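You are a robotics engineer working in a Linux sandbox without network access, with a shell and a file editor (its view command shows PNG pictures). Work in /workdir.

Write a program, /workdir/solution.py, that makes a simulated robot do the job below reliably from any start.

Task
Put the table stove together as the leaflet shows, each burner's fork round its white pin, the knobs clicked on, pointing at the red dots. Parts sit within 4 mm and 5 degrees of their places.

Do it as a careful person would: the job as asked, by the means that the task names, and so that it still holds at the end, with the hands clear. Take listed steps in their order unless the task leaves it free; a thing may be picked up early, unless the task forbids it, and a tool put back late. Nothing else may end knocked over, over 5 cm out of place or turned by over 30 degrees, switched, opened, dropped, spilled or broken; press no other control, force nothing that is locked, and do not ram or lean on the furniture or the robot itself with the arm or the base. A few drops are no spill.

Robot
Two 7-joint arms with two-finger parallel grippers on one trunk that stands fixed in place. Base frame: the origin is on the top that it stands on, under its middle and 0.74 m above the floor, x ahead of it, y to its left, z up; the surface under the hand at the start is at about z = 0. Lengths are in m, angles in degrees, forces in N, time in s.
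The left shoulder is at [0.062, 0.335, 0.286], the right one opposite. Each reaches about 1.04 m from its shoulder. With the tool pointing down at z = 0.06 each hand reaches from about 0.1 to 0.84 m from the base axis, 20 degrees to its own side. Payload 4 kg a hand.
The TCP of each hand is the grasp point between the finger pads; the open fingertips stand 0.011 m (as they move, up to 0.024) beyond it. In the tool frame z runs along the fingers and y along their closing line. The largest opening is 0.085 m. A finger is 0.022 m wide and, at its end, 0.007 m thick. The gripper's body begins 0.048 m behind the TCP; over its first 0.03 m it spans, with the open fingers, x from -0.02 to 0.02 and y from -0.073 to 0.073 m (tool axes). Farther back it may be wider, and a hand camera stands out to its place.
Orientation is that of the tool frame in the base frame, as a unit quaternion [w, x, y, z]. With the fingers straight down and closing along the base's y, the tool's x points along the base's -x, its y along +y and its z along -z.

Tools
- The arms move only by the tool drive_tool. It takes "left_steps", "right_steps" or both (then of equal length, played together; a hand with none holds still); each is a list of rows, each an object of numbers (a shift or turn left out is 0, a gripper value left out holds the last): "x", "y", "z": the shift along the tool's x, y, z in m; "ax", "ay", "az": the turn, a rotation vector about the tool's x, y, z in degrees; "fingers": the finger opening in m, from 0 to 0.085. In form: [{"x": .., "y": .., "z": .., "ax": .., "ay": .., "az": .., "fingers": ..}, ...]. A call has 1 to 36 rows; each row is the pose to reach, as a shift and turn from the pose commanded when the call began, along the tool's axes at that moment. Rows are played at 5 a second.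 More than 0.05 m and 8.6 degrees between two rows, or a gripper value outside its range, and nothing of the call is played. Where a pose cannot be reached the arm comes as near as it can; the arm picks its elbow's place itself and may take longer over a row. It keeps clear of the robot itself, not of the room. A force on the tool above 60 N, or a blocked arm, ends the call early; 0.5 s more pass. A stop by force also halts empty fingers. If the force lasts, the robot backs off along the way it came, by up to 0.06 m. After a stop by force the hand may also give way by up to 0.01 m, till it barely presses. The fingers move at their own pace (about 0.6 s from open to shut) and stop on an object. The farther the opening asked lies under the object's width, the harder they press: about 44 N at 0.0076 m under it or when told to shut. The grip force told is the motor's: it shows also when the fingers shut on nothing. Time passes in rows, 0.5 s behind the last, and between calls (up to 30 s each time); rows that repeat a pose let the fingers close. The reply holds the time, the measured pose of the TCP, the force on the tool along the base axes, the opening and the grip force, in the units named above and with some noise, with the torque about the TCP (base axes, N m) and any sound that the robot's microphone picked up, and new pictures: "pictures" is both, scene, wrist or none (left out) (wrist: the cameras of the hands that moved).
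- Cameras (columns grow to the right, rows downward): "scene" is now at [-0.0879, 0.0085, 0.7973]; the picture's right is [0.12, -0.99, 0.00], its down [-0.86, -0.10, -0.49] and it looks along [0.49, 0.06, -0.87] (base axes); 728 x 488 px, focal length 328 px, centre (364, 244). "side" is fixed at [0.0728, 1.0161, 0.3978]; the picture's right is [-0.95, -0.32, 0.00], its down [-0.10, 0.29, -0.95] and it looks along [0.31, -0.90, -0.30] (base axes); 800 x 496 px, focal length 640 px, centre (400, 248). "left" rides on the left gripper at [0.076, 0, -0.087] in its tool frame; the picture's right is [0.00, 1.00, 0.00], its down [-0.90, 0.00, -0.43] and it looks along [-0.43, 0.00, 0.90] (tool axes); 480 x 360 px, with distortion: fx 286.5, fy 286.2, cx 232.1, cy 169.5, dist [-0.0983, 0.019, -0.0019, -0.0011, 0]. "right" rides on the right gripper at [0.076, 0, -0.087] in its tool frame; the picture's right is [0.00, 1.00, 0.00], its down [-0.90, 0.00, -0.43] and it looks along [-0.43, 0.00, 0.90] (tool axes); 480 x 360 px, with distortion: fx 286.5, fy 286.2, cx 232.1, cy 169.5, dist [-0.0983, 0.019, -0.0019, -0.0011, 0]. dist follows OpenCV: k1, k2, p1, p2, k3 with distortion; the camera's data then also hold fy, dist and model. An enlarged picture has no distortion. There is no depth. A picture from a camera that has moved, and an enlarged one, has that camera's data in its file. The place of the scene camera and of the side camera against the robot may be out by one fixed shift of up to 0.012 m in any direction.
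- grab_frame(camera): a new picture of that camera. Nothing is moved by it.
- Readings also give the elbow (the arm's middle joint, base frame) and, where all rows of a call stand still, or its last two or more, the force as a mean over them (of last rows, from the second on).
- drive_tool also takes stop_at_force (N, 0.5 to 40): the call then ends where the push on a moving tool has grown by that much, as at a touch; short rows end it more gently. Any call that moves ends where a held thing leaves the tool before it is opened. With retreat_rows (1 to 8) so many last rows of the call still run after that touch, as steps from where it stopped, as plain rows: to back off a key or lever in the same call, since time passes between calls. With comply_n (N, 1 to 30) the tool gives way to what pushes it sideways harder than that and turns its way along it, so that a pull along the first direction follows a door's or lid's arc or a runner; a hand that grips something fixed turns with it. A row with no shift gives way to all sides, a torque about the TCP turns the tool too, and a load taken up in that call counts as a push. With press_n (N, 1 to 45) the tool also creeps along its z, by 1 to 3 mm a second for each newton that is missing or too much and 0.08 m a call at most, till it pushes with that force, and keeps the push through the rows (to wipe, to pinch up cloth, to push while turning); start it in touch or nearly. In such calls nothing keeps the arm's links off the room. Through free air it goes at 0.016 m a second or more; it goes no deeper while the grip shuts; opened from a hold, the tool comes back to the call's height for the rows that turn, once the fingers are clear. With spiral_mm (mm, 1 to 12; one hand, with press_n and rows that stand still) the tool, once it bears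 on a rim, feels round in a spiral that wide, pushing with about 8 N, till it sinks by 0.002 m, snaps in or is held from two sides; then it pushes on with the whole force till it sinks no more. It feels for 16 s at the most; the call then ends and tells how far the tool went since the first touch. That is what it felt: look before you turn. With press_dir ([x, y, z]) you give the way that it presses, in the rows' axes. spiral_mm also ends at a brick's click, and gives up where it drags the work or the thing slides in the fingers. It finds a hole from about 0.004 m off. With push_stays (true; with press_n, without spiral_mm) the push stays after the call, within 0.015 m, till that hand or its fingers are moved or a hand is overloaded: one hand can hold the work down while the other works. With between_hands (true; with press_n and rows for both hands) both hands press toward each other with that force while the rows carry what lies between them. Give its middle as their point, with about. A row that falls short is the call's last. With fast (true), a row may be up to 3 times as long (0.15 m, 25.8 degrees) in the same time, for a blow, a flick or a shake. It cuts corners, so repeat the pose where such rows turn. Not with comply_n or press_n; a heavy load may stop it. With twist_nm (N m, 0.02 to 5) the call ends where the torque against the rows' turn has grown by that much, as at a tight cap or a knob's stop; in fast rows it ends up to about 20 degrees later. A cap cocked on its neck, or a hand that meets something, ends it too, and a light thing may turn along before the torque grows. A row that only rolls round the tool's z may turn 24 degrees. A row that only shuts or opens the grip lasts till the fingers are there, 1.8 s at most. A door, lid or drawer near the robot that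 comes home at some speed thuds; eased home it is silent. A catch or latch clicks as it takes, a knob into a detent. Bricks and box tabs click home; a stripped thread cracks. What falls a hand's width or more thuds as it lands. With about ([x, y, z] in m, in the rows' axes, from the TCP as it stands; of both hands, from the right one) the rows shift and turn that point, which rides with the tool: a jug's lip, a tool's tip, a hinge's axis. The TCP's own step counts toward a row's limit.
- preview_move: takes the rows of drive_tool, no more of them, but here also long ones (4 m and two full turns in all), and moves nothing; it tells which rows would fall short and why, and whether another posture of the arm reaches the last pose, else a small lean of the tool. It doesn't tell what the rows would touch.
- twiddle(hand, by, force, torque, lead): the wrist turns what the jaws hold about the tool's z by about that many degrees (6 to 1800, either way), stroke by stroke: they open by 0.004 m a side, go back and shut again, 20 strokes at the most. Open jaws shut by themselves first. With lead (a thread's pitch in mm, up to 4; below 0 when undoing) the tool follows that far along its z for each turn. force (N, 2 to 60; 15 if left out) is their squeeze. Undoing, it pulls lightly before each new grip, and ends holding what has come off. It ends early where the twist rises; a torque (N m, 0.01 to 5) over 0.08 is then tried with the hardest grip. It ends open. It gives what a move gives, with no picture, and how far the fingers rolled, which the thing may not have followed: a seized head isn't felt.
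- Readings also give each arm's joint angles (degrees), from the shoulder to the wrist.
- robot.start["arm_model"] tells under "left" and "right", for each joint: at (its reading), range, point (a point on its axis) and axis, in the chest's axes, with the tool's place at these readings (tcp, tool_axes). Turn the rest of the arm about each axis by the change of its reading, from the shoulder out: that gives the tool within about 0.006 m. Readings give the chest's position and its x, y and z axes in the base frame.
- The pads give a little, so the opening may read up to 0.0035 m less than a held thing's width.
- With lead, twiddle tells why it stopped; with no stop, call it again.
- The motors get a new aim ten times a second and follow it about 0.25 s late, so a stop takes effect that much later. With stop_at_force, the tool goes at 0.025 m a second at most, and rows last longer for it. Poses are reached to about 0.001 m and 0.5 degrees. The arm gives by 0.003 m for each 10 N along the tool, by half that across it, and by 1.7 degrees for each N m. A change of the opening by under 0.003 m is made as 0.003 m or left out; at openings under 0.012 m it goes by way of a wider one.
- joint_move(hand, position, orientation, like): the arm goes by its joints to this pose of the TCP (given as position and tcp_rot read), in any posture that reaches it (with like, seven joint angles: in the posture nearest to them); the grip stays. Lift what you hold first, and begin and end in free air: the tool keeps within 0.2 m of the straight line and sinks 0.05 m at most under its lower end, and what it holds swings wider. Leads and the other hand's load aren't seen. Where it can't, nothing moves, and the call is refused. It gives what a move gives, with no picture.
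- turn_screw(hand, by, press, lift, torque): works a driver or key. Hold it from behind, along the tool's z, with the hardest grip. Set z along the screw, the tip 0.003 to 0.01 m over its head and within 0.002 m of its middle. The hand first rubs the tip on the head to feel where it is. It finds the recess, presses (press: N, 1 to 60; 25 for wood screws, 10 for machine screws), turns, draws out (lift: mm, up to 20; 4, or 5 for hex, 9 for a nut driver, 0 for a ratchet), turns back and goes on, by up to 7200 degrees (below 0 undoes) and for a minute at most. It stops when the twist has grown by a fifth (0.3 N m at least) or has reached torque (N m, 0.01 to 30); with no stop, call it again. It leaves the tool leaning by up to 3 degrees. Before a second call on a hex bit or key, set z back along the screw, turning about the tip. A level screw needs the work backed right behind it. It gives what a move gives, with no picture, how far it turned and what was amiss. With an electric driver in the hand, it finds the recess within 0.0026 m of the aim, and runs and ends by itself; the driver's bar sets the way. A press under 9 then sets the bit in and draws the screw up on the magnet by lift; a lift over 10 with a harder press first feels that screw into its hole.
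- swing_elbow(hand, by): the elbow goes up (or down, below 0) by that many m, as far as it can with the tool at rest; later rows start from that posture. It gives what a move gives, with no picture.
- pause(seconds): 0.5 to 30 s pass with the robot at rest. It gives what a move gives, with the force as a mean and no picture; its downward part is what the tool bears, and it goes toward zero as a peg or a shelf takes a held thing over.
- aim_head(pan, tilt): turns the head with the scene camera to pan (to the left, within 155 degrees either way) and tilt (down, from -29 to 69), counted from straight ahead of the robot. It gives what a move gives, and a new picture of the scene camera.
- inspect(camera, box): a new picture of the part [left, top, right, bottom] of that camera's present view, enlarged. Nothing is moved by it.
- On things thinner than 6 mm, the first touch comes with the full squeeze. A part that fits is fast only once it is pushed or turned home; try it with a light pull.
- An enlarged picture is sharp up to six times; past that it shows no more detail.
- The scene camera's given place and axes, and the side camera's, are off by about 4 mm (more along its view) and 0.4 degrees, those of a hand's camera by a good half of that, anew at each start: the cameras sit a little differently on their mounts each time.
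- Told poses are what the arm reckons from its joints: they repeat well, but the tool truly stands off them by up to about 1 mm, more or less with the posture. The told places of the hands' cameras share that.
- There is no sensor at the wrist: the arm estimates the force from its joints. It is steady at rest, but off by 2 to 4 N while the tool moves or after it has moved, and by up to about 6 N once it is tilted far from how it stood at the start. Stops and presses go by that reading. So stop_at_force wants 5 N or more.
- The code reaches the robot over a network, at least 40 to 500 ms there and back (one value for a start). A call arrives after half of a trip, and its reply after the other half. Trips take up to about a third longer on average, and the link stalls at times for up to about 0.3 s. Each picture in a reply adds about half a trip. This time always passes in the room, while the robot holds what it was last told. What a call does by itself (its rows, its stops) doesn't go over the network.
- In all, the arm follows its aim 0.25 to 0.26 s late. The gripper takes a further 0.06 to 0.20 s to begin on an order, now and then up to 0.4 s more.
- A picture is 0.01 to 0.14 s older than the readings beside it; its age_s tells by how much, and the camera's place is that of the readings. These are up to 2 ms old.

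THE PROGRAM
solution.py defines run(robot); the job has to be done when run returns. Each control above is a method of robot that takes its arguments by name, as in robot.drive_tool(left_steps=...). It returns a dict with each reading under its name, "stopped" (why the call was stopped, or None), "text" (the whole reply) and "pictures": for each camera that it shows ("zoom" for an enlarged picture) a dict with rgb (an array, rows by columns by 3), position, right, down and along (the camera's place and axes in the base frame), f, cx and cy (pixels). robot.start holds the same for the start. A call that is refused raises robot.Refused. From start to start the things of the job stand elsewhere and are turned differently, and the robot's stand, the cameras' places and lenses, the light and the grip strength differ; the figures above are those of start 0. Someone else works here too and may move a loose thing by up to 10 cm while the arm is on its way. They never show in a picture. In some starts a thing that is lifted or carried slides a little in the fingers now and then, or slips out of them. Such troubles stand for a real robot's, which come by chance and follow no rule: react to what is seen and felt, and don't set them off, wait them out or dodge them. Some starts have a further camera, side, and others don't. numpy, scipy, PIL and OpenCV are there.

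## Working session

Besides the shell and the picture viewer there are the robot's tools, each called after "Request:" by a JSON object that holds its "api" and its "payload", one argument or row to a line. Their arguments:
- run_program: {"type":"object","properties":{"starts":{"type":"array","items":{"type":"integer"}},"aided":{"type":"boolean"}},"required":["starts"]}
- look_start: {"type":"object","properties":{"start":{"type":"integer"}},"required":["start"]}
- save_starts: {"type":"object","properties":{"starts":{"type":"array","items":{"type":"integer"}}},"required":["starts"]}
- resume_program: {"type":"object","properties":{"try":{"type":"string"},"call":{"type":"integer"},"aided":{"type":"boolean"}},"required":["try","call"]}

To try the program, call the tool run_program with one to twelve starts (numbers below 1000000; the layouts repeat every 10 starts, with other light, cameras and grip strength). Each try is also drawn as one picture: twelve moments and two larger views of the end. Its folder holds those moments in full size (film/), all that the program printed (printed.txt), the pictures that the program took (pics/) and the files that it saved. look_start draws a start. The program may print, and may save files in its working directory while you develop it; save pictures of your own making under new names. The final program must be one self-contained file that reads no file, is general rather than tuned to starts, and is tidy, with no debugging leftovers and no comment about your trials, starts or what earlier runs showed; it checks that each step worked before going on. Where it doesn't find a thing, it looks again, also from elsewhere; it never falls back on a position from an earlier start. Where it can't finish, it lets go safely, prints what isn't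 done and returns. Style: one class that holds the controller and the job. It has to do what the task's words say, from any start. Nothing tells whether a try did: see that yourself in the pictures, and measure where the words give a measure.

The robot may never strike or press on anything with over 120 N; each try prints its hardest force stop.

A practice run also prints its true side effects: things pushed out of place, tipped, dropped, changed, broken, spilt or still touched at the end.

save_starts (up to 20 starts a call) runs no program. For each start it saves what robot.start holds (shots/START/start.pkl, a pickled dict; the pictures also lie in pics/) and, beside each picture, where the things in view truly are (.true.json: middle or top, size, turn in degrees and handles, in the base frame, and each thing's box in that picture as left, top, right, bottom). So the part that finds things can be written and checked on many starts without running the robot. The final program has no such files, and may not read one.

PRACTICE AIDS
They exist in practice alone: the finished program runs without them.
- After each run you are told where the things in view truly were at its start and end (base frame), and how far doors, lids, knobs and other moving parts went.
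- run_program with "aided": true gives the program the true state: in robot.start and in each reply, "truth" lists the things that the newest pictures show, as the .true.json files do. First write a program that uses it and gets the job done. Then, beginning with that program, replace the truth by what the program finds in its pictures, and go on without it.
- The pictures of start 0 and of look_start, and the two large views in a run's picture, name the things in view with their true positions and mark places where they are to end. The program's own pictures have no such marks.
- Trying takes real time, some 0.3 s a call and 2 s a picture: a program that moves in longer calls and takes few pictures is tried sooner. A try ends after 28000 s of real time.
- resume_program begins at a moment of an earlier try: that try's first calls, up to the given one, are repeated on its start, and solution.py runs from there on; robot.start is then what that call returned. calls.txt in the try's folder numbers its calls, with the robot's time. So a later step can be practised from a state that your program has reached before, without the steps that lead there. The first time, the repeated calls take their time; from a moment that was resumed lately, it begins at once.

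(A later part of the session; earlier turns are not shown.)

```bash
cd /workdir; ls; ls src dev runs; wc src/*; cat dev/build.sh
```

```text
__pycache__
dev
old
pics
runs
shots
solution.py
src
start0
tmp
dev:
brief.sh
build.sh
dr.py
drop.py
e1.py
e2.py
e3.py
e4.py
ed.py
es.py
ft.py
geo.py
gt.py
lib0.py
log.py
lp.py
lq.py
mont.py
odd.sh
ov.py
sg.py
slides.py
t1.py
tune.py
viz.py

runs:
002_start1
003_start6
004_start0
005_start0
006_start0
007_start0
009_start16
009_start27
009_start4
010_start0
011_start0
012_start1
012_start2
012_start3
013_start3
013_start4
013_start5
013_start6
013_start7
013_start8
014_start10
014_start11
014_start12
014_start13
014_start14
014_start15
015_start20
015_start21
015_start22
015_start23
015_start24
015_start25
017_start20
017_start21
017_start22
017_start36
017_start40
017_start44
018_start20
018_start22
018_start36
018_start37
018_start38
018_start39
019_start50
019_start51
019_start52
019_start53
019_start54

src:
a_geo.py
b_see.py
c_ctl.py
d_job.py
  382  2747 19110 src/a_geo.py
  429  3056 23662 src/b_see.py
  424  2809 24729 src/c_ctl.py
  337  1826 17344 src/d_job.py
 1572 10438 84845 total
#!/bin/sh
# usage: build.sh [tail]
cd /workdir; cat src/*.py > tmp/core.py
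if [ -n "$1" ]; then cat tmp/core.py "$@" > solution.py; else cp tmp/core.py solution.py; fi
python3 -m py_compile solution.py
```

```bash
cd /workdir; cat src/a_geo.py
```

```text
"""Assembles the two-burner table stove in the order of its leaflet.

Lengths are millimetres, angles degrees, poses 4x4 matrices in the base frame. Every thing is a
union of upright prisms in its own frame. The same prisms give the edges that are matched in the
pictures and the obstacles that the arms keep clear of.
"""
import functools
import itertools
from types import SimpleNamespace

import cv2
import numpy as np
from scipy.spatial.transform import Rotation

X, Y, Z = 0, 1, 2
SERIALS = itertools.count()  # every thing and shape carries one, so that it equals only itself
inv = np.linalg.inv


# ---------------------------------------------------------------- poses

def turn(axis, degrees):
    """The pose(s) turned about one coordinate axis."""
    angle = np.radians(degrees)
    pose = np.tile(np.eye(4), np.shape(angle) + (1, 1))
    i, j = (axis + 1) % 3, (axis + 2) % 3
    pose[..., i, i] = pose[..., j, j] = np.cos(angle)
    pose[..., j, i], pose[..., i, j] = np.sin(angle), -np.sin(angle)
    return pose


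def shift(x=0., y=0., z=0.):
    """The pose(s) shifted along the coordinate axes."""
    offset = np.stack(np.broadcast_arrays(x, y, z), -1)
    pose = np.tile(np.eye(4), offset.shape[:-1] + (1, 1))
    pose[..., :3, 3] = offset
    return pose


def pose_of(twist):
    """The pose(s) for a shift (three numbers) and a rotation vector (three more)."""
    twist = np.asarray(twist, float)
    pose = shift(*np.moveaxis(twist[..., :3], -1, 0))
    pose[..., :3, :3] = Rotation.from_rotvec(twist[..., 3:].reshape(-1, 3), degrees=True).as_matrix().reshape(twist.shape[:-1] + (3, 3))
    return pose


def twist_of(pose):
    return np.r_[pose[:3, 3], Rotation.from_matrix(pose[:3, :3]).as_rotvec(degrees=True)]


def moved(pose, points):
    return points @ pose[..., :3, :3].swapaxes(-1, -2) + pose[..., None, :3, 3]


def length(vectors):
    return np.sqrt((vectors * vectors).sum(-1))


def unit(vectors):
    return vectors / (length(vectors)[..., None] + 1e-9)


def apart(a, b):
    """The level distance between the origins of poses."""
    return length(a[..., :2, 3] - b[..., :2, 3])


def tilt_of(pose):
    return np.degrees(np.arccos(np.clip(pose[..., 2, 2], -1, 1)))


def level(pose, height=0.):
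    """The upright pose at this height with the same place and heading."""
    return shift(*pose[:2, 3], height) @ turn(Z, np.degrees(np.arctan2(pose[1, 0], pose[0, 0])))


def grid(*axes):
    """All combinations of the given values, as one flat array for each axis."""
    return [values.ravel() for values in np.meshgrid(*axes, indexing='ij')]


def steps(reach, pitch):
    count = int(round(reach / pitch))
    return np.arange(-count, count + 1) * float(pitch)


# ---------------------------------------------------------------- shapes

# Which edges of a prism show in pictures: none, the rims of its faces, only the outer or the inner rim,
# or its contour. The white mark and the prongs tell which way round a part lies.
UNSEEN, FACE, OUTER, INNER, BLACK, WHITE, PRONG = range(7)


def disc(radius, low, high, look=FACE, hole=0., x=0., y=0.):
    return x, y, 0., 0., radius, hole, low, high, look


def block(x, y, half_x, half_y, low, high, look=FACE):
    return x, y, half_x, half_y, 0., 0., low, high, look


def four_ways(x, y, half_x, half_y, *rest):
    return [(x, y, half_x, half_y, *rest), (-y, x, half_y, half_x, *rest),
            (-x, -y, half_x, half_y, *rest), (y, -x, half_y, half_x, *rest)]


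def outline(prism, pitch):
    """Rows of point, direction and facing (1 top, -1 bottom, 0 upright) along a prism's edges."""
    x, y, half_x, half_y, radius, hole, low, high, look = prism
    rim, pitch = [], pitch * (.6 if look >= WHITE else 1)
    if radius:
        corners = (x, y) + radius * turn(Z, np.arange(0, 360, 18))[:, :2, X]
        for r in filter(None, (radius * (look != INNER), hole * (look != OUTER))):
            count = int(np.clip(2 * np.pi * r / pitch, 12, 72))
            for a in np.arange(count) * 2 * np.pi / count:
                rim.append((x + r * np.cos(a), y + r * np.sin(a), -np.sin(a), np.cos(a)))
    else:
        corners = (x, y) + np.array([(1, 1), (-1, 1), (-1, -1), (1, -1)]) * (half_x, half_y)
        for a, b in zip(corners, np.roll(corners, -1, 0)):
            count = int(np.clip(length(b - a) / pitch, 1, 40))
            rim += [(*(a + (b - a) * (i + .5) / count), *unit(b - a)) for i in range(count)]
    rows = [(*corner, z, 0, 0, 1, 0) for corner in corners for z in np.arange(low + pitch / 2, high, pitch)]
    for px, py, dx, dy in rim:
        rows += [(px, py, high, dx, dy, 0, 1), (px, py, low, dx, dy, 0, -1)]
    return np.array(rows, float)


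def level_distance(prisms, x, y):
    """Signed distance from the prisms' cross sections; the last axis runs over the prisms."""
    x, y = x - prisms[:, 0], y - prisms[:, 1]
    a, b = abs(x) - prisms[:, 2], abs(y) - prisms[:, 3]
    outer = np.hypot(np.maximum(a, 0), np.maximum(b, 0)) + np.minimum(np.maximum(a, b), 0) - prisms[:, 4]
    return np.where(prisms[:, 5] > 0, np.maximum(outer, prisms[:, 5] - np.hypot(x, y)), outer)


def distance(prisms, points):
    """Signed distance of points from the nearest prism."""
    a = level_distance(prisms, points[..., :1], points[..., 1:2])
    b = np.maximum(prisms[:, 6] - points[..., 2:], points[..., 2:] - prisms[:, 7])
    return (np.hypot(np.maximum(a, 0), np.maximum(b, 0)) + np.minimum(np.maximum(a, b), 0)).min(-1)


def pierced(prisms, points, rays, start=-999., end=999.):
    """Whether each line, between `start` and `end` along its ray, runs through one of the prisms."""
    rays = np.where(abs(rays) < 1e-6, 1e-6, rays)[:, None]
    points = points[:, None]
    half = prisms[:, 2:4] + prisms[:, 4:5]
    a = (np.c_[prisms[:, :2] - half, prisms[:, 6]] - points) / rays
    b = (np.c_[prisms[:, :2] + half, prisms[:, 7]] - points) / rays
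    enter, leave = np.maximum(np.minimum(a, b).max(-1), start), np.minimum(np.maximum(a, b).min(-1), end)
    line, prism = np.nonzero(enter < leave)
    along = np.linspace(enter[line, prism], leave[line, prism], 9)
    spots = points[line, 0] + along[..., None] * rays[line, 0]
    inside = level_distance(prisms[prism], spots[..., 0], spots[..., 1]).min(0, initial=1) < 1e-6
    return np.bincount(line[inside], minlength=len(points)) > 0


def shape(name, prisms, pitch=3., **traits):
    """A kind of thing, with points along all its edges but for the rims on which another prism stands."""
    prisms = np.array(prisms, float)
    edges = np.vstack([np.c_[rows, np.full(len(rows), i)] for i, rows in enumerate(outline(prism, pitch) for prism in prisms)])
    beyond, aside = edges[:, :3] + edges[:, 6:7] * (0, 0, .3), np.cross(edges[:, 3:6], (0, 0, .3))
    edges = edges[np.minimum(distance(prisms, beyond + aside), distance(prisms, beyond - aside)) >= 0]
    points, owner = edges[:, :3], edges[:, 7].astype(int)
    low, high = np.r_[points[:, :2].min(0), prisms[:, 6].min()], np.r_[points[:, :2].max(0), prisms[:, 7].max()]
    return SimpleNamespace(serial=next(SERIALS), name=name, prisms=prisms, points=points, ways=edges[:, 3:6], facing=edges[:, 6],
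                           owner=owner, look=prisms[owner, 8], pitch=pitch, low=low, high=high, radius=high[0], **traits)


def thing(kind, pose):
    return SimpleNamespace(serial=next(SERIALS), kind=kind, pose=pose, station=None)


def standing(part):
    """Whether the part stands upright on the table."""
    return tilt_of(part.pose) < .1 and abs(part.pose[Z, 3]) < .1


def middle_of(part):
    return (part.pose @ shift(z=part.kind.high[Z] / 2))[:3, 3]


# ---------------------------------------------------------------- the stove and its parts
# plane: the height of the outline that is looked for first. fold: how many ways round it fits, 0 for any.
# seat: its place at a station. lead: how far above the seat it is still clear of the stove's fittings.
# width, opening: the fingers on it and round it. tip: the fingertips' height on it.
# holds: where it may be gripped, as x, y and the turn of the hand. waist: the heights of its widest wall.

STATIONS = (-92., 92.)
ACROSS = [(0, 0, 0)]
BESIDE_FORK = [(0, 0, angle + side) for side in (90, 270) for angle in (0, -15, 15, -30, 30)]


def burner(name, r):
    prongs = [block(x, r + 5.1, 1.6, 6.3, 17, 24.2, PRONG) for x in (-5.3, 5.3)]
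    return shape(name, [disc(r, 24, 31, hole=r - 3.7), disc(r, 17, 24), disc(11.7, 0, 17), *prongs],
                 2., plane=31, fold=1, seat=(0, 0, 76), lead=42,
                 width=2 * r, opening=2 * r + 18, tip=18.5, holds=BESIDE_FORK, waist=(17, 31))


def flame_ring(name, r):
    return shape(name, [disc(r, 12, 19.4, hole=r - 4.7), disc(r, 7.4, 12), disc(r - 7.5, 0, 7.4)],
                 2.5, plane=19.4, fold=0, seat=(0, 0, 100), lead=18,
                 width=2 * r, opening=2 * r + 18, tip=8.5, holds=ACROSS, waist=(7.4, 19.4))


def cap(name, r):
    return shape(name, [disc(r, 7, 13.6), disc(r / 2, 13.6, 15.8, UNSEEN), disc(r - 9.6, 0, 7)],
                 2.5, plane=13.6, fold=0, seat=(0, 0, 112.4), lead=14,
                 width=2 * r - .5, opening=2 * r + 18, tip=7.6, holds=ACROSS, waist=(7, 13.6))


PAN = shape('drip pan', [disc(65, 2, 16, OUTER, 60.5), disc(60.5, 0, 2.3, INNER, 40.2)],
            plane=16, fold=0, seat=(0, 0, 70), lead=48,
            width=4.7, opening=22, tip=5.3, holds=[(0, 62.5, 0), (0, -62.5, 0)], waist=None)
SUPPORT = shape('pan support',
                four_ways(72, 0, 2, 72, 0, 0, 28, 40, BLACK) + four_ways(72, 72, 2.1, 2.1, 0, 0, 0, 40, BLACK)
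                + four_ways(72, 0, 2, 2, 0, 0, 40, 63.5, BLACK) + four_ways(50, 0, 24, 2.1, 0, 0, 63.5, 74, BLACK),
                6., plane=34, fold=4, seat=(0, 0, 70), lead=16,
                width=4.7, opening=25, tip=62, holds=[(40, 0, 0), (-40, 0, 0)], waist=None)
KNOB_RING = shape('knob ring', [disc(23, 7.7, 9, hole=11.2), disc(24, 1.5, 7.7, UNSEEN, 11.2), disc(24, 0, 1.5, hole=12.7)],
                  2., plane=9, fold=0, seat=(0, -123, 70), lead=30,
                  width=47.2, opening=64, tip=1.5, holds=ACROSS, waist=(0, 9))
KNOB = shape('gas knob', [disc(17.8, 0, 8, BLACK), block(0, 0, 5.3, 17.2, 8, 27, BLACK), block(0, 9.8, 1.8, 6.9, 27, 27.1, WHITE)],
             2., plane=5, fold=1, seat=(0, -123, 80), lead=20,
             width=11.9, opening=28, tip=10, holds=[(0, 0, 90), (0, 0, 270)], waist=(0, 8))
BURNERS = burner('large burner', 27), burner('small burner', 21)
FLAME_RINGS = flame_ring('large flame ring', 27), flame_ring('small flame ring', 21)
CAPS = cap('large burner cap', 28), cap('small burner cap', 22)
LEAFLET_ORDER = [(kind, station)
                 for pair in ((PAN, PAN), BURNERS, FLAME_RINGS, CAPS, (SUPPORT, SUPPORT), (KNOB_RING, KNOB_RING), (KNOB, KNOB))
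                 for station, kind in enumerate(pair)]
PARTS = list({kind.name: kind for kind, _ in LEAFLET_ORDER}.values())


def fittings(x, pin):
    """Cups, plate, socket, pin, red dot, boss and spindle of one station."""
    cups = [disc(9.4, 70, 76, BLACK, x=x + a, y=b) for a in (-72, 72) for b in (-72, 72)]
    return cups + [disc(39.2, 70, 72, x=x), disc(17, 72, 92, UNSEEN, 12.5, x), disc(2.5, 72, 113, UNSEEN, x=x, y=pin),
                   disc(3.7, 70, 70.1, x=x, y=-92), disc(10.6, 70, 76, x=x, y=-123),
                   disc(3, 76, 95, UNSEEN, x=x, y=-123)]


STOVE = shape('stove', [block(0, -33.8, 190, 125, 0, 70, UNSEEN), block(199, -33.8, 9, 110, 0, 55, UNSEEN)]
              + fittings(STATIONS[0], 32.5) + fittings(STATIONS[1], 26.5), 4., plane=70, fold=1)
STOVE_WITH_RINGS = shape('stove', [*STOVE.prisms, *(prism + (x, KNOB_RING.seat[Y], 0, 0, 0, 0, 70, 70, 0)
                                                    for x in STATIONS for prism in KNOB_RING.prisms)], 3., fold=1)
LEAFLET = shape('leaflet', [block(0, 152, 210, 152, -3, 0), block(0, 152, 205, 147, -150, -3, UNSEEN)], 10.)
LEAFLET_SLOPE = 61
TRUNK = shape('trunk', [disc(54, 0, 85), block(-30, 0, 108, 30, 80, 112), block(-140, 0, 85, 80, 720, 900)]
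              + [block(4 - .21 * z, 0, 32, 22, z, z + 100) for z in range(110, 720, 100)], 99.)
COLUMN = shape('column', [disc(50, 0, 200), disc(62, 200, 340)], 99.)


# ---------------------------------------------------------------- the arms

HANDS = ('left', 'right')
SHOULDER = {'left': shift(60, 330, 285.7), 'right': shift(60, -330, 285.7)}
JOINT_SIGNS = {'left': np.array([-1, 1, 1, 1, 1, 1, 1]), 'right': np.array([1, 1, -1, 1, -1, 1, -1])}
UPPER_ARM, FOREARM, WRIST_TO_TOOL = 420.8, 314.3, 309.5
LOWEST = np.array([-150, -60, -1, 14, -86, -100, -163])
HIGHEST = np.array([150, 110, 1, 142.5, 86, 112, 163])
PARKED = {'left': np.array([62., -5, 0, 100, 0, 85, 0]), 'right': np.array([-62., -5, 0, 100, 0, 85, 0])}
LINKS = [shape('upper arm', [disc(55, -UPPER_ARM, 50)], 99.), shape('forearm', [disc(50, -FOREARM, 50)], 99.),
         shape('hand', [disc(50, -WRIST_TO_TOOL, 0), block(30, 0, 75, 75, -150, 25)], 99.)]
FINGERS_DOWN = turn(Y, 180)
WIDE_OPEN = 85.


def links(hand, joints):
    """The poses of elbow, wrist and tool."""
    q = np.moveaxis(joints, -1, 0)
    elbow = SHOULDER[hand] @ turn(Z, q[0]) @ turn(Y, q[1]) @ turn(Z, q[2]) @ shift(z=UPPER_ARM)
    wrist = elbow @ turn(Y, q[3]) @ shift(z=FOREARM)
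    return elbow, wrist, wrist @ turn(Z, q[4]) @ turn(Y, q[5]) @ turn(Z, q[6] + 180) @ shift(z=WRIST_TO_TOOL)


def joints_for(hand, tool):
    """The joint angles for tool poses, with the elbow straight above the line from shoulder to wrist."""
    wrist = (inv(SHOULDER[hand]) @ tool @ shift(z=-WRIST_TO_TOOL))[..., :3, 3]
    span = length(wrist)
    bend = np.arccos(np.clip((span ** 2 - UPPER_ARM ** 2 - FOREARM ** 2) / (2 * UPPER_ARM * FOREARM), -1, 1))
    slope = np.arccos(wrist[..., 2] / span) - np.arctan2(FOREARM * np.sin(bend), UPPER_ARM + FOREARM * np.cos(bend))
    swing = np.arctan2(wrist[..., 1], wrist[..., 0])
    rest = turn(Y, -np.degrees(slope + bend)) @ turn(Z, -np.degrees(swing)) @ tool @ turn(Z, 180)
    side = np.where(rest[..., 0, 2] < 0, -1, 1)  # the wrist bends back rather than roll the forearm past a quarter turn
    return np.degrees(np.stack([swing, slope, 0 * swing, bend, np.arctan2(side * rest[..., 1, 2], side * rest[..., 0, 2]),
                                side * np.arccos(np.clip(rest[..., 2, 2], -1, 1)),
                                np.arctan2(side * rest[..., 2, 1], -side * rest[..., 2, 0])], -1))


def strain(joints):
    """A cost that grows toward the joints' limits and a straight wrist, and is infinite past them."""
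    room = np.minimum(joints - LOWEST, HIGHEST - joints)
    room[..., 5] = np.minimum(room[..., 5], abs(joints[..., 5]) - 4)
    cost = (np.clip(1 - room[..., 3:] / (5, 45, 8, 25), 0, 1) ** 2).sum(-1) + np.clip(1 - joints[..., 3] / 35, 0, 1)
    return np.where(room.min(-1) < 0, np.inf, cost + .3 * (joints[..., 6] / 160) ** 2 + .7 * (joints[..., 5] < 0))


def fingertip(opening):
    """How far the fingertips stand beyond the tool point; they swing on parallel links."""
    return 10.6 + 57.15 * (np.sqrt(1 - ((opening / 2 - 5) / 57.15) ** 2) - .7547)


def finger_sections(opening, side):
    """Rows of balls (x, y, z, radius) in the tool frame, from a finger's tip back to its knuckle."""
    tip = fingertip(opening)
    rows = [[(x, side * (opening / 2 + r), tip - back, r) for x in xs]
            for back, r, xs in ((3.5, 3.5, (-7.5, 0, 7.5)), (11, 3.8, (-7.2, 0, 7.2)), (21, 5.5, (-5.5, 5.5)),
                                (33, 8, (-4, 4)), (47, 13, (0,)))]
    return [np.array(row) for row in rows + [[(0, side * (42 + opening / 7), -63, 20)]]]


def hand_balls(opening):
    body = [(0, 0, -72, 26), (0, 0, -105, 42), (0, 0, -150, 45), (0, 0, -200, 47), (0, 0, -255, 48),
            (76, -22, -100, 26), (76, 22, -100, 26), (45, 0, -125, 32)]
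    return np.vstack(finger_sections(opening, 1) + finger_sections(opening, -1) + [body])


def clearance(hand, joints, balls, obstacles):
    """For each posture and each obstacle, the gap to the arm and to the balls that ride on the tool."""
    elbow, wrist, tool = links(hand, joints)
    limb = np.array([(0, 0, -back) for back in (0, 80, 160, 240)], float)
    centres = np.concatenate([moved(elbow, limb[:3]), moved(wrist, limb), moved(tool, balls[:, :3])], -2)
    radii = np.broadcast_to(np.r_[[52.] * 7, balls[:, 3]], centres.shape[:-1])
    gaps = np.empty(joints.shape[:-1] + (len(obstacles),))
    for i, obstacle in enumerate(obstacles):
        kind, local = obstacle.kind, moved(inv(obstacle.pose), centres)
        gap = np.maximum(kind.low - local, local - kind.high).max(-1) - radii
        near = gap < 30
        gap[near] = distance(kind.prisms, local[near]) - radii[near]
        gaps[..., i] = gap.min(-1)
    return gaps


LEANS = np.array([0, 8, -8, 16, -16, 23, -23, 30, -30])
HOVER = shift(z=-100)
TABLE_LEAD = 80  # no loose part is taller
SPARE = 30  # a carried part is first measured this much higher than it must be
RELAY_COST, RIGHTING_COST = 2., 5.
STEEPEST = 66  # let go at no steeper a slant, a part falls onto its base
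MOST_ATTEMPTS = 12


def grips_for(kind):
    """Tool poses in the part's frame and what each costs. The hand leans about its closing line only."""
    hold, lean = grid(np.arange(len(kind.holds)), LEANS)
    x, y, angle = np.array(kind.holds, float)[hold].T
    corner = -6 * np.clip(lean / 15, -1, 1)
    height = kind.tip + (11 - abs(corner)) * abs(np.sin(np.radians(lean)))
    grips = (shift(x, y, height) @ turn(Z, angle) @ FINGERS_DOWN @ turn(Y, lean)
             @ shift(-corner, 0, -fingertip(kind.width)))
    cost = abs(lean) / 30 + ((lean - 3) / 22) ** 2 + (((angle + 45) % 90 - 45) / 35) ** 2
    return grips, cost + .6 * (kind in BURNERS) * (grips[:, 1, 0] < 0)  # the camera should see the fork


def righting_grips(kind, pose):
    """Grips across the waist of a part that lies tipped over; those cost most that leave it the steepest when set down."""
    low, high = kind.waist
    angle, lean, aside, depth, height = grid(np.arange(0, 360, 12), np.arange(-180, 180, 8), (-7, 0, 7), (4.5, 9),
                                             np.unique([min(low + 2.5, high - 2.5), (low + high) / 2, high - 2.5]))
    grips = (shift(z=height) @ turn(Z, angle) @ FINGERS_DOWN @ turn(Y, lean)
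             @ shift(aside, 0, depth - fingertip(2 * kind.radius)))
    left_over = np.maximum(np.maximum(lean - 76, -46 - lean), 0)
    cost = left_over / 10 + 4 * (left_over > STEEPEST) + (abs(lean) / 60) ** 2 + abs(aside) / 14 + (9 - depth) / 9 + abs(height - (low + high) / 2) / 8
    tools = pose @ grips
    able = (tools[:, 2, 2] < -.2) & (abs(tools[:, 2, 1]) < .55)
    balls = hand_balls(2 * kind.radius + 2)
    able[able] = (distance(kind.prisms, moved(grips[able], balls[:, :3])) - balls[:, 3]).min(1) > 0
    return grips[able], cost[able] + 2 * tools[able, 2, 1] ** 2


def same_ways(kind):
    """The turns that leave a part as it is."""
    return turn(Z, np.arange(0, 360, 360 / kind.fold if kind.fold else 15))


def way_length(a, b):
    """About how far the arm's parts go between two postures."""
    return length(np.subtract(a, b) * (6, 6, 3, 4, 2, 3, .8))
```

```bash
cd /workdir; head -c 29000 src/b_see.py
```

```text
# ---------------------------------------------------------------- pictures

FAINTEST_EDGE = .045  # change of colour for each pixel, as a share of the brightness
ARM_PLAY = .5  # how far a hand may truly stand off its told place


def slopes(rgb):
    """The colour gradients, a weight that evens out brightness, and the edges' doubled directions."""
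    smooth = cv2.GaussianBlur(rgb, (0, 0), .8)
    gx, gy = (cv2.Sobel(smooth, -1, *order, scale=1 / 8) for order in ((1, 0), (0, 1)))
    weight = 1 / (cv2.GaussianBlur(rgb.mean(2), (0, 0), 2) + 30)
    xx, yy, xy = (gx * gx).sum(2), (gy * gy).sum(2), (gx * gy).sum(2)
    field = np.dstack([yy - xx, -2 * xy]) / (xx + yy + (1.5 * FAINTEST_EDGE / weight) ** 2)[..., None]
    return gx, gy, weight, field


def view_of(picture, mount):
    """A picture prepared for matching. `mount` is the correction of its camera's given place."""
    pose = shift(*1000 * np.asarray(picture['position']))
    pose[:3, :3] = Rotation.from_matrix(np.transpose([picture[axis] for axis in ('right', 'down', 'along')])).as_matrix()
    rgb = picture['rgb'].astype(np.float32)
    gx, gy, weight, field = slopes(rgb)
    free = np.zeros(rgb.shape[:2], np.uint8)
    free[3:-3, 3:-3] = 1
    return SimpleNamespace(pose=pose @ mount, f=picture['f'], centre=np.array([picture['cx'], picture['cy']]) - .5,
                           rgb=rgb, gx=gx, gy=gy, weight=weight, field=field, free=free, outlined=False)


def seen_from(view, pose):
    return SimpleNamespace(**{**vars(view), 'pose': pose})


def pixels(view, points):
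    local = moved(inv(view.pose), points)
    return local[..., :2] / np.maximum(local[..., 2:], 1) * view.f + view.centre


def pixel_size(view, points):
    return np.maximum(moved(inv(view.pose), points)[..., 2], 1) / view.f


def lookup(image, spots):
    """The pixels nearest to the spots; the picture's border stands for all that lies outside."""
    rows, columns = image.shape[:2]
    return image[np.clip(spots[..., 1] + .5, 0, rows - 1).astype(int), np.clip(spots[..., 0] + .5, 0, columns - 1).astype(int)]


def blank_out(view, balls):
    """Marks as hidden what lies behind the hull of these balls (x, y, z, radius)."""
    circle = turn(Z, np.arange(0, 360, 30))[:, :2, 0]
    radii = balls[:, 3] / pixel_size(view, balls[:, :3]) + 3
    rim = pixels(view, balls[:, :3])[:, None] + radii[:, None, None] * circle
    cv2.fillConvexPoly(view.free, cv2.convexHull(np.clip(rim, -9999, 9999).reshape(-1, 2).astype(np.int32)), 0)


def in_sight(view, points, others):
    """Which points lie in the picture with neither the fingers nor one of the other things before them."""
    seen = lookup(view.free, pixels(view, points)) > 0
    for other in others:
        local = moved(inv(other.pose), np.vstack([points[seen], view.pose[:3, 3]]))
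        rays = local[-1] - local[:-1]
        seen[seen] = ~pierced(other.kind.prisms, local[:-1], unit(rays), 1.5, length(rays)[:, None])
    return seen


def own_edges(kind, eye, outlined):
    """The edge points that show from a point of the kind's frame, by number, and which side of each is the brighter.

    These are the rims of the faces turned that way and the contour of what is black, or of the whole if `outlined`.
    """
    rays = unit(eye - kind.points)
    rim = (kind.look != UNSEEN) & (kind.look != BLACK) & (kind.facing != 0) & (kind.facing * rays[:, Z] > -.25)
    index = np.flatnonzero((rim | (kind.look == BLACK) | outlined) & (abs((kind.ways * rays).sum(1)) < .93))
    index = index[~pierced(kind.prisms, kind.points[index], rays[index], 1.5)]
    points, rays, look = kind.points[index], rays[index], kind.look[index]
    side = unit(np.cross(kind.ways[index], rays))
    solid = kind.prisms[(kind.prisms[:, 8] == BLACK) | outlined]
    contour = pierced(solid, points - .4 * side, rays) * 1. - pierced(solid, points + .4 * side, rays)
    keep = rim[index] | (contour != 0)
    return index[keep], np.select([look == BLACK, look == WHITE], [contour, -1.], 0)[keep]


def visible_edges(view, kind, pose, others=()):
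    """The edge points that should show in the view, in the kind's frame; the telling ones give away its way round."""
    index, brighter = own_edges(kind, (inv(pose) @ view.pose)[:3, 3], view.outlined or tilt_of(pose) > 20)
    seen = in_sight(view, moved(pose, kind.points[index]), others)
    index = index[seen]
    pixel = float(np.median(pixel_size(view, moved(pose, kind.points[index] if len(index) else kind.points))))
    return SimpleNamespace(points=kind.points[index], ways=kind.ways[index], brighter=brighter[seen],
                           telling=kind.look[index] >= WHITE, pixel=pixel)


def projected(view, poses, edges):
    spots = pixels(view, moved(poses, edges.points))
    return spots, unit(pixels(view, moved(poses, edges.points + .5 * edges.ways)) - spots)


def doubled(ways):
    return np.stack([ways[..., 0] ** 2 - ways[..., 1] ** 2, 2 * ways[..., 0] * ways[..., 1]], -1)


def agreement(view, edges, poses, blur):
    """For each pose, how well each edge point lies on an edge of the picture that runs the same way."""
    spots, ways = projected(view, poses, edges)
    field = cv2.GaussianBlur(view.field, (0, 0), blur) if blur > .5 else view.field
    return (lookup(field, spots) * doubled(ways)).sum(-1) * lookup(view.free, spots)


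def nearest_edges(view, pose, edges, reach):
    """Looks across each edge point for the picture's edge. Returns its pixel, the normal and whether it is there."""
    spots, ways = projected(view, pose, edges)
    normals = ways[:, ::-1] * (-1, 1)
    offsets = steps(reach + 1, .5)
    probe = (spots[:, None] + offsets[:, None] * normals[:, None]).astype(np.float32)
    gx, gy = (cv2.remap(image, probe, None, cv2.INTER_CUBIC) for image in (view.gx, view.gy))
    across, along = (gx * axis[:, None, :1] + gy * axis[:, None, 1:] for axis in (normals, ways))
    size = length(across)
    strength = (size - length(along)) * lookup(view.weight, probe)
    peak = (size >= np.roll(size, 1, 1)) & (size > np.roll(size, -1, 1)) & (strength > FAINTEST_EDGE)
    peak[:, [0, -1]] = False
    strength *= np.where(across.sum(2) * edges.brighter[:, None] < 0, .4, 1)
    merit = np.where(peak, np.sqrt(abs(strength)) * np.exp(-(offsets / reach) ** 2), 0)
    best, row = np.clip(merit.argmax(1), 1, len(offsets) - 2), np.arange(len(spots))
    before, at, after = (size[row, best + i] for i in (-1, 0, 1))
    offset = offsets[best] + .25 * np.clip((before - after) / (before - 2 * at + after - 1e-6), -1, 1)
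    return spots + offset[:, None] * normals, normals, peak.any(1)


def adjust(views, kind, place, spread, reaches, others=()):
    """Fits a kind's edges to the views by robust least squares.

    `place(x)` gives the thing's pose and a correction of the camera's mount for the unknowns x, whose
    likely sizes are `spread`. `reaches` tell how far to look for edges in each round. Of several views
    each may also shift a little by itself. Returns the pose, the mount and the views as corrected.
    """
    count = len(spread)
    spread = np.r_[spread, np.full(3 * len(views), ARM_PLAY * (len(views) > 1))]
    changes = np.diag(spread)[spread > 0]

    def state(x):
        pose, mount = place(x[:count])
        return pose, mount, [seen_from(view, view.pose @ mount @ play)
                             for view, play in zip(views, shift(*x[count:].reshape(-1, 3).T))]

    def misses(x, matches):
        pose, _, corrected = state(x)
        return np.concatenate([((pixels(corrected[i], moved(pose, points)) - spots) * normals).sum(1)
                               for i, points, spots, normals, _ in matches])

    weights = np.zeros(len(changes))
    for reach in reaches:
        x, matches = weights @ changes, []
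        pose, _, corrected = state(x)
        for i, view in enumerate(corrected):
            edges = visible_edges(view, kind, pose, others)
            if len(edges.points):
                span = max(reach / edges.pixel, 1.5)
                spots, normals, there = nearest_edges(view, pose, edges, span)
                matches.append((i, edges.points[there], spots[there], normals[there], span))
        if not matches:
            break
        scale = np.concatenate([np.full(len(points), span / 3) for _, points, _, _, span in matches])
        miss = misses(x, matches)
        slope = np.transpose([(misses(x + .01 * change, matches) - miss) / .01 for change in changes])
        step = np.zeros(len(weights))
        for _ in range(6):
            weighted = slope.T * (.3 / (scale ** 2 + (miss + slope @ step) ** 2))
            step = -np.linalg.solve(weighted @ slope + np.eye(len(step)), weighted @ miss + weights)
        weights += step
    return state(weights @ changes)


def sighting(views, kind, pose, others=()):
    """A thing at this pose, with the share of its visible edges that the pictures bear out."""
    found, hits, telling = thing(kind, pose), [], []
    for view in views:
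        edges = visible_edges(view, kind, pose, others)
        found.pixel, slack = edges.pixel, max(.55 / edges.pixel, 1.)
        if len(edges.points) > 8:
            spots, _, there = nearest_edges(view, pose, edges, slack)
            there &= length(spots - pixels(view, moved(pose, edges.points))) < slack
            hits, telling = hits + list(there), telling + list(there[edges.telling])
    found.count, found.share, found.marked = len(hits), np.mean(hits or [0]), np.mean(telling) if len(telling) > 6 else 0.
    found.shown = max((in_sight(view, moved(pose, kind.points[::5]), others).mean() for view in views), default=0)
    found.evidence = found.count * kind.pitch * (found.share - .45)
    return found


def refined(views, kind, pose, spread, reaches, others=(), pivot=None):
    """The sighting after a fit. The spread is meant along the axes of `pivot`, or else those of the base."""
    pivot = shift(*pose[:3, 3]) if pivot is None else pivot
    fitted, _, views = adjust(views, kind, lambda x: (pivot @ pose_of(x) @ inv(pivot) @ pose, np.eye(4)), spread, reaches, others)
    return sighting(views, kind, fitted, others)


def best_of(view, kind, pose, poses, pitch, others=()):
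    """Of the poses near a pose, the one that suits the picture best, and how well."""
    edges = visible_edges(view, kind, pose, others)
    if not len(edges.points):
        return 0., pose
    scores = (agreement(view, edges, poses, .4 * pitch / edges.pixel) - .4).sum(-1)
    return scores.max(), poses[scores.argmax()]


def settle(view, kind, pose, reach, turns=(0,), others=()):
    """Finds a resting thing that lies within `reach` of a pose and is turned about its axis by one of `turns`."""
    pitch = max(reach / 4, 1.)
    shifts = shift(*grid(steps(reach, pitch), steps(reach, pitch)))
    tries = [best_of(view, kind, turned, shifts @ turned, pitch, others) for turned in pose @ turn(Z, turns)]
    pose = max(tries, key=lambda attempt: attempt[0])[1]
    return refined([view], kind, pose, (4, 4, 0, 0, 0, 5 * bool(kind.fold or tilt_of(pose))), (pitch + 1, 1.5, 1, .7), others)


def plan_view(view, image, area, height, pitch):
    """The image as seen from above on the plane at `height`, over area = (x0, y0, x1, y1)."""
    to_camera = inv(view.pose) @ shift(area[0], area[1], height)
    lens = np.array([[view.f, 0, view.centre[0]], [0, view.f, view.centre[1]], [0, 0, 1]])
    size = tuple(int((area[i + 2] - area[i]) / pitch) + 1 for i in (0, 1))
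    return cv2.warpPerspective(image, lens @ to_camera[:3, [0, 1, 3]] * (pitch, pitch, 1), size,
                               flags=cv2.INTER_LINEAR | cv2.WARP_INVERSE_MAP)


def candidates(view, kind, area, height, count):
    """Poses in the area at which the kind's main outline may lie, best first."""
    size = kind.high[0] - kind.low[0]
    pitch, z = (4. if size > 140 else 1.5), height + kind.plane
    area = np.add(area, np.multiply((-1, -1, 1, 1), size / 2))
    pixel = float(np.median(pixel_size(view, np.array([[*area[:2], z], [*area[2:], z]]))))
    rgb = cv2.GaussianBlur(view.rgb, (0, 0), np.clip(.4 * pitch / pixel, .3, 4))
    field = slopes(plan_view(view, rgb, area, z, pitch))[3] * plan_view(view, view.free, area, z, pitch)[..., None]
    low, high = kind.prisms[kind.owner, 6:8].T
    cut = (low <= kind.plane) & (kind.plane <= high) & (kind.facing > 0)
    half = int(length(kind.points[:, :2]).max() / pitch) + 2
    angles = np.arange(0, 360 / kind.fold, 330 / size ** .8) if size > 140 else [0]
    scores = []
    for angle in angles:
        spots = np.round(moved(turn(Z, angle), kind.points[cut])[:, :2] / pitch).astype(int) + half
        kernel = np.zeros((2 * half + 1, 2 * half + 1, 2), np.float32)
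        np.add.at(kernel, (spots[:, 1], spots[:, 0]), doubled(moved(turn(Z, angle), kind.ways[cut])) / cut.sum())
        scores.append(sum(cv2.filter2D(field[..., i], -1, kernel[..., i], borderType=cv2.BORDER_CONSTANT) for i in (0, 1)))
    score, which = np.max(scores, 0), np.argmax(scores, 0)
    poses = []
    while len(poses) < count and score.max() > .1:
        row, column = np.unravel_index(score.argmax(), score.shape)
        poses.append(shift(area[0] + column * pitch, area[1] + row * pitch, height) @ turn(Z, angles[which[row, column]]))
        cv2.circle(score, (int(column), int(row)), int(max(14, size / 8) / pitch), 0, -1)
    return poses


def greenness(rgb):
    red, green, blue = np.moveaxis(np.log(rgb + 8), -1, 0)
    return np.minimum(green - (red + blue) / 2, 2 * (green - red))


def colour_fits(view, kind, pose):
    """Whether some of the part has its kind's colour; glare may whiten the rest."""
    points = np.transpose(grid(*np.linspace(kind.low, kind.high, 17).T))
    spots = pixels(view, moved(pose, points[distance(kind.prisms, points) < -1]))
    colours = lookup(view.rgb, spots)[lookup(view.free, spots) > 0]
    if len(colours) < 5:
        return kind.radius > 60
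    yellowness = np.percentile((colours[:, 0] - colours[:, 2]) / (colours[:, 0] + colours[:, 2] + 20), 85)
    if kind in FLAME_RINGS:
        return yellowness > .14
    dark = np.percentile(colours.mean(1), 20) < .7 * np.median(view.rgb[::8, ::8])
    return (yellowness < .3 or kind is KNOB_RING) and np.percentile(greenness(colours), 25) < .22 and (dark or kind not in (*CAPS, KNOB, SUPPORT))


def recognise(view, kind, pose, reach, others=()):
    """The part of this kind that rests about there, turned any way, or None."""
    if kind is SUPPORT:
        found = settle(view, kind, pose, reach + 6, steps(9, 3), others)
    elif kind is KNOB:
        found = settle(view, kind, pose, reach + 4, np.arange(0, 360, 12), others)
    else:
        found = settle(view, kind, pose, reach, (0,), others)
    if kind in BURNERS and found.share > .4:
        turned = settle(view, kind, found.pose, 0, np.arange(0, 360, 2), others)
        found = turned if turned.marked > .5 else found
    return found if found.share > .55 and found.shown > .45 else None


def parts_in(view, kinds, area, others):
    """The parts that stand on the table within the area; where two readings overlap the stronger counts."""
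    found = []
    for kind in kinds:
        for pose in candidates(view, kind, area, 0, 7):
            if in_sight(view, moved(pose, kind.points[::9]), others).mean() > .4:
                part = recognise(view, kind, pose, 7, others)
                if part and part.share > .62 and (kind.fold != 1 or part.marked > .5) and colour_fits(view, kind, part.pose):
                    found.append(part)
    kept = []
    for part in sorted(found, key=lambda part: -part.evidence):
        if not any(overlap(part, other) for other in kept):
            kept.append(part)
    return kept


def overlap(a, b):
    return apart(a.pose, b.pose) < .75 * (a.kind.radius + b.kind.radius) and abs(a.pose[2, 3] - b.pose[2, 3]) < 30


def unexplained(view, others):
    """The view with the edges of known things blanked out."""
    free = view.free.copy()
    for other in others:
        if other.kind.pitch < 20:
            points, ways = moved(other.pose, other.kind.points), other.kind.ways @ other.pose[:3, :3].T
            seen = in_sight(view, points, others) & (other.kind.facing != 0)
            ends = pixels(view, points[seen, None] + ways[seen, None] * np.array([[-.8], [.8]]) * other.kind.pitch)
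            width = np.clip(2.5 / np.median(pixel_size(view, points)), 2, 9)
            cv2.polylines(free, ends.round().astype(np.int32), False, 0, int(width))
    return SimpleNamespace(**{**vars(view), 'free': free, 'field': view.field * free[..., None], 'outlined': True})


def resting_places(views, kind, centre, reach, others):
    """Points within reach at which the middle of a fallen part may be: just over something, and among edges."""
    pitch = kind.radius / 4.5
    places = np.transpose(grid(centre[X] + steps(reach, pitch), centre[Y] + steps(reach, pitch), np.arange(4, 185, pitch)))
    gap = places[:, Z].copy()
    for other in others:
        local = moved(inv(other.pose), places)
        near = np.maximum(other.kind.low - local, local - other.kind.high).max(1) < kind.radius + 8
        gap[near] = np.minimum(gap[near], distance(other.kind.prisms, local[near]))
    places = places[(gap > -1) & (gap < min(kind.radius + 8, 50)) & (length(places[:, :2] - centre[:2]) < reach)]
    votes = 0
    for view in views:
        size = int(2.2 * kind.radius / pixel_size(view, centre[None])[0])
        votes += lookup(cv2.blur(length(view.field), (size, size)) * size, pixels(view, places)) > 3.5
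    return places[votes >= 2]


def aspects(kind, count):
    """For every direction of view, by slope and bearing: some of the edge points that show, and how many do."""
    eyes = (turn(Z, np.arange(0, 360, 15)) @ turn(Y, np.arange(0, 181, 12))[:, None])[..., :3, Z]
    shown = [own_edges(kind, 300 * eye, True)[0] for eye in eyes.reshape(-1, 3)]
    shown = [index[kind.look[index] < WHITE] for index in shown]
    samples = [index[np.linspace(0, len(index) - 1, count).astype(int)] for index in shown]
    return np.reshape(samples, eyes.shape[:2] + (count,)), np.reshape([len(index) for index in shown], eyes.shape[:2])


def likeness(view, kind, poses, samples, counts, blur):
    """How well the edges that would show at each pose suit the picture, give or take `blur`."""
    blur = max(blur / np.median(pixel_size(view, poses[:, :3, 3])), .3)
    field = cv2.GaussianBlur(view.field, (0, 0), blur)
    field /= np.hypot(length(field), .4 / np.hypot(1, .85 * blur))[..., None]
    scores = []
    for some in np.array_split(poses, len(poses) // 20000 + 1):
        x, y, z = unit((view.pose[:3, 3] - some[:, None, :3, 3]) @ some[:, :3, :3])[:, 0].T
        aspect = np.rint(np.degrees(np.arccos(z)) / 12).astype(int), np.rint(np.degrees(np.arctan2(y, x)) / 15).astype(int)
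        spots, ways = projected(view, some, SimpleNamespace(points=kind.points[samples[aspect]], ways=kind.ways[samples[aspect]]))
        fits = ((lookup(field, spots) * doubled(ways)).sum(-1) - .3) * lookup(view.free, spots)
        scores.append(fits.mean(1) * np.sqrt(counts[aspect]))
    return np.concatenate(scores)


def likely_poses(views, kind, places):
    """Tries the part at the places in all manner of attitudes, and breeds ever finer changes of the best."""
    chance = np.random.default_rng(0)
    middle = shift(z=np.mean(kind.waist or kind.plane))
    samples, counts = aspects(kind, 120)
    poses = shift(*places[chance.integers(len(places), size=np.clip(60 * len(places), 60000, 500000))].T)
    poses[:, :3, :3] = Rotation.from_quat(chance.normal(size=(len(poses), 4)) * (1 if kind.waist else (.2, .2, 1, 1))).as_matrix()
    for fineness, skip, kept, brood in ((7, 5, 3000, 30), (10, 3, 700, 70), (16, 2, 150, 150), (26, 1, 60, 200), (40, 1, 8, 1)):
        blur = kind.radius / fineness
        scores = sum(likeness(view, kind, poses @ inv(middle), samples[..., ::skip], counts, blur) for view in views)
        poses = poses[np.argsort(-scores)]
        niches = np.c_[poses[:, :3, 3] / kind.radius * 2.5, poses[:, :3, Z] * 1.5].round()
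        best = poses[np.sort(np.unique(niches, axis=0, return_index=True)[1])[:kept]]
        twists = chance.normal(size=(brood, len(best), 6)) * np.repeat((.8 * blur, 70 / fineness), 3)
        twists[0] = 0
        poses = (best @ pose_of(twists)).reshape(-1, 4, 4)
    return np.concatenate([best, best @ turn(Y, 180)]) @ inv(middle)


def fallen_part(views, kind, centre, reach, others):
    """The best reading of a part that lies any way up within reach of a point, or None."""
    if len(views) < 2:
        return None
    views = [unexplained(view, others) for view in views]
    places = resting_places(views, kind, centre, reach, others)
    found = []
    for pose in likely_poses(views, kind, places) if len(places) else ():
        part = refined(views, kind, pose, (3, 3, 3, 6, 6, 6), (4, 2.5, 1.5, 1), others)
        if kind.fold == 1 and part.share > .35:
            turned = part.pose @ turn(Z, np.arange(0, 360, 180 if kind is KNOB else 3))
            pose = max(turned, key=lambda pose: sum(best_of(view, kind, pose, pose[None], 1.5)[0] for view in views))
            part = refined(views, kind, pose, (3, 3, 3, 6, 6, 6), (1.5, 1, .7), others)
        points = moved(part.pose, kind.points)
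        gap = min(points[:, Z].min(), *(distance(other.kind.prisms, moved(inv(other.pose), points)).min() for other in others))
        part.merit = part.count * (part.share - .3) * (1 - np.clip(abs(gap) / 10 - .15, 0, .3))  # it must rest on something
        if part.share > .45 and part.count * kind.pitch > 6 * kind.radius * len(views) and sum(
                colour_fits(view, kind, part.pose) for view in views) >= len(views) / 2:
            found.append(part)
    part = max(found, key=lambda part: part.merit, default=None)
    if part and tilt_of(part.pose) < 7 and part.pose[Z, 3] < 3.5:
        return refined(views, kind, level(part.pose), (2, 2, 0, 0, 0, 2 * bool(kind.fold)), (1.5, 1), others)
    return part


def find_table(views):
    """The pose and the half sizes of the green top, with x pointing away from the robot."""
    area, pitch, green = (-400, -1300, 1150, 1300), 5, 0
    for view in views:
        green |= (plan_view(view, greenness(cv2.GaussianBlur(view.rgb, (0, 0), 1)), area, 0, pitch) > .1).astype(np.uint8)
    _, labels, stats, _ = cv2.connectedComponentsWithStats(cv2.morphologyEx(green, cv2.MORPH_OPEN, np.ones((9, 9))))
    large = np.flatnonzero(stats[1:, cv2.CC_STAT_AREA] > (150 / pitch) ** 2) + 1
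    if not len(large):
        return None
    spots = np.argwhere(np.isin(labels, large))[:, ::-1] * pitch + area[:2]
    centre, size, angle = cv2.minAreaRect(spots.astype(np.float32))
    quarters = round(angle / 90)
    return SimpleNamespace(pose=shift(*centre) @ turn(Z, angle - 90 * quarters), half=np.roll(size, quarters) / 2)


def find_leaflet(view, table, others):
    """The leaflet's board, which stands on the table and faces the robot."""
    upright = turn(Z, -90) @ turn(X, LEAFLET_SLOPE)
    x, y = grid(steps(table.half[0] - 150, 8), steps(table.half[1] - 200, 8))
    rim = np.flatnonzero((LEAFLET.owner == 0) & (LEAFLET.facing > 0))[::2]
    edges = SimpleNamespace(points=LEAFLET.points[rim], ways=LEAFLET.ways[rim])
    tries = []
    for angle in steps(12, 3):
        feet = table.pose @ shift(x, y) @ turn(Z, angle)
        scores = agreement(view, edges, feet @ upright, 1.2).mean(-1)
        tries.append((scores.max(), feet[scores.argmax()]))
    foot = max(tries, key=lambda attempt: attempt[0])[1]
    return refined([view], LEAFLET, foot @ upright, (9, 9, 4, 0, 2, 2), (10, 6, 4), others, foot)
```

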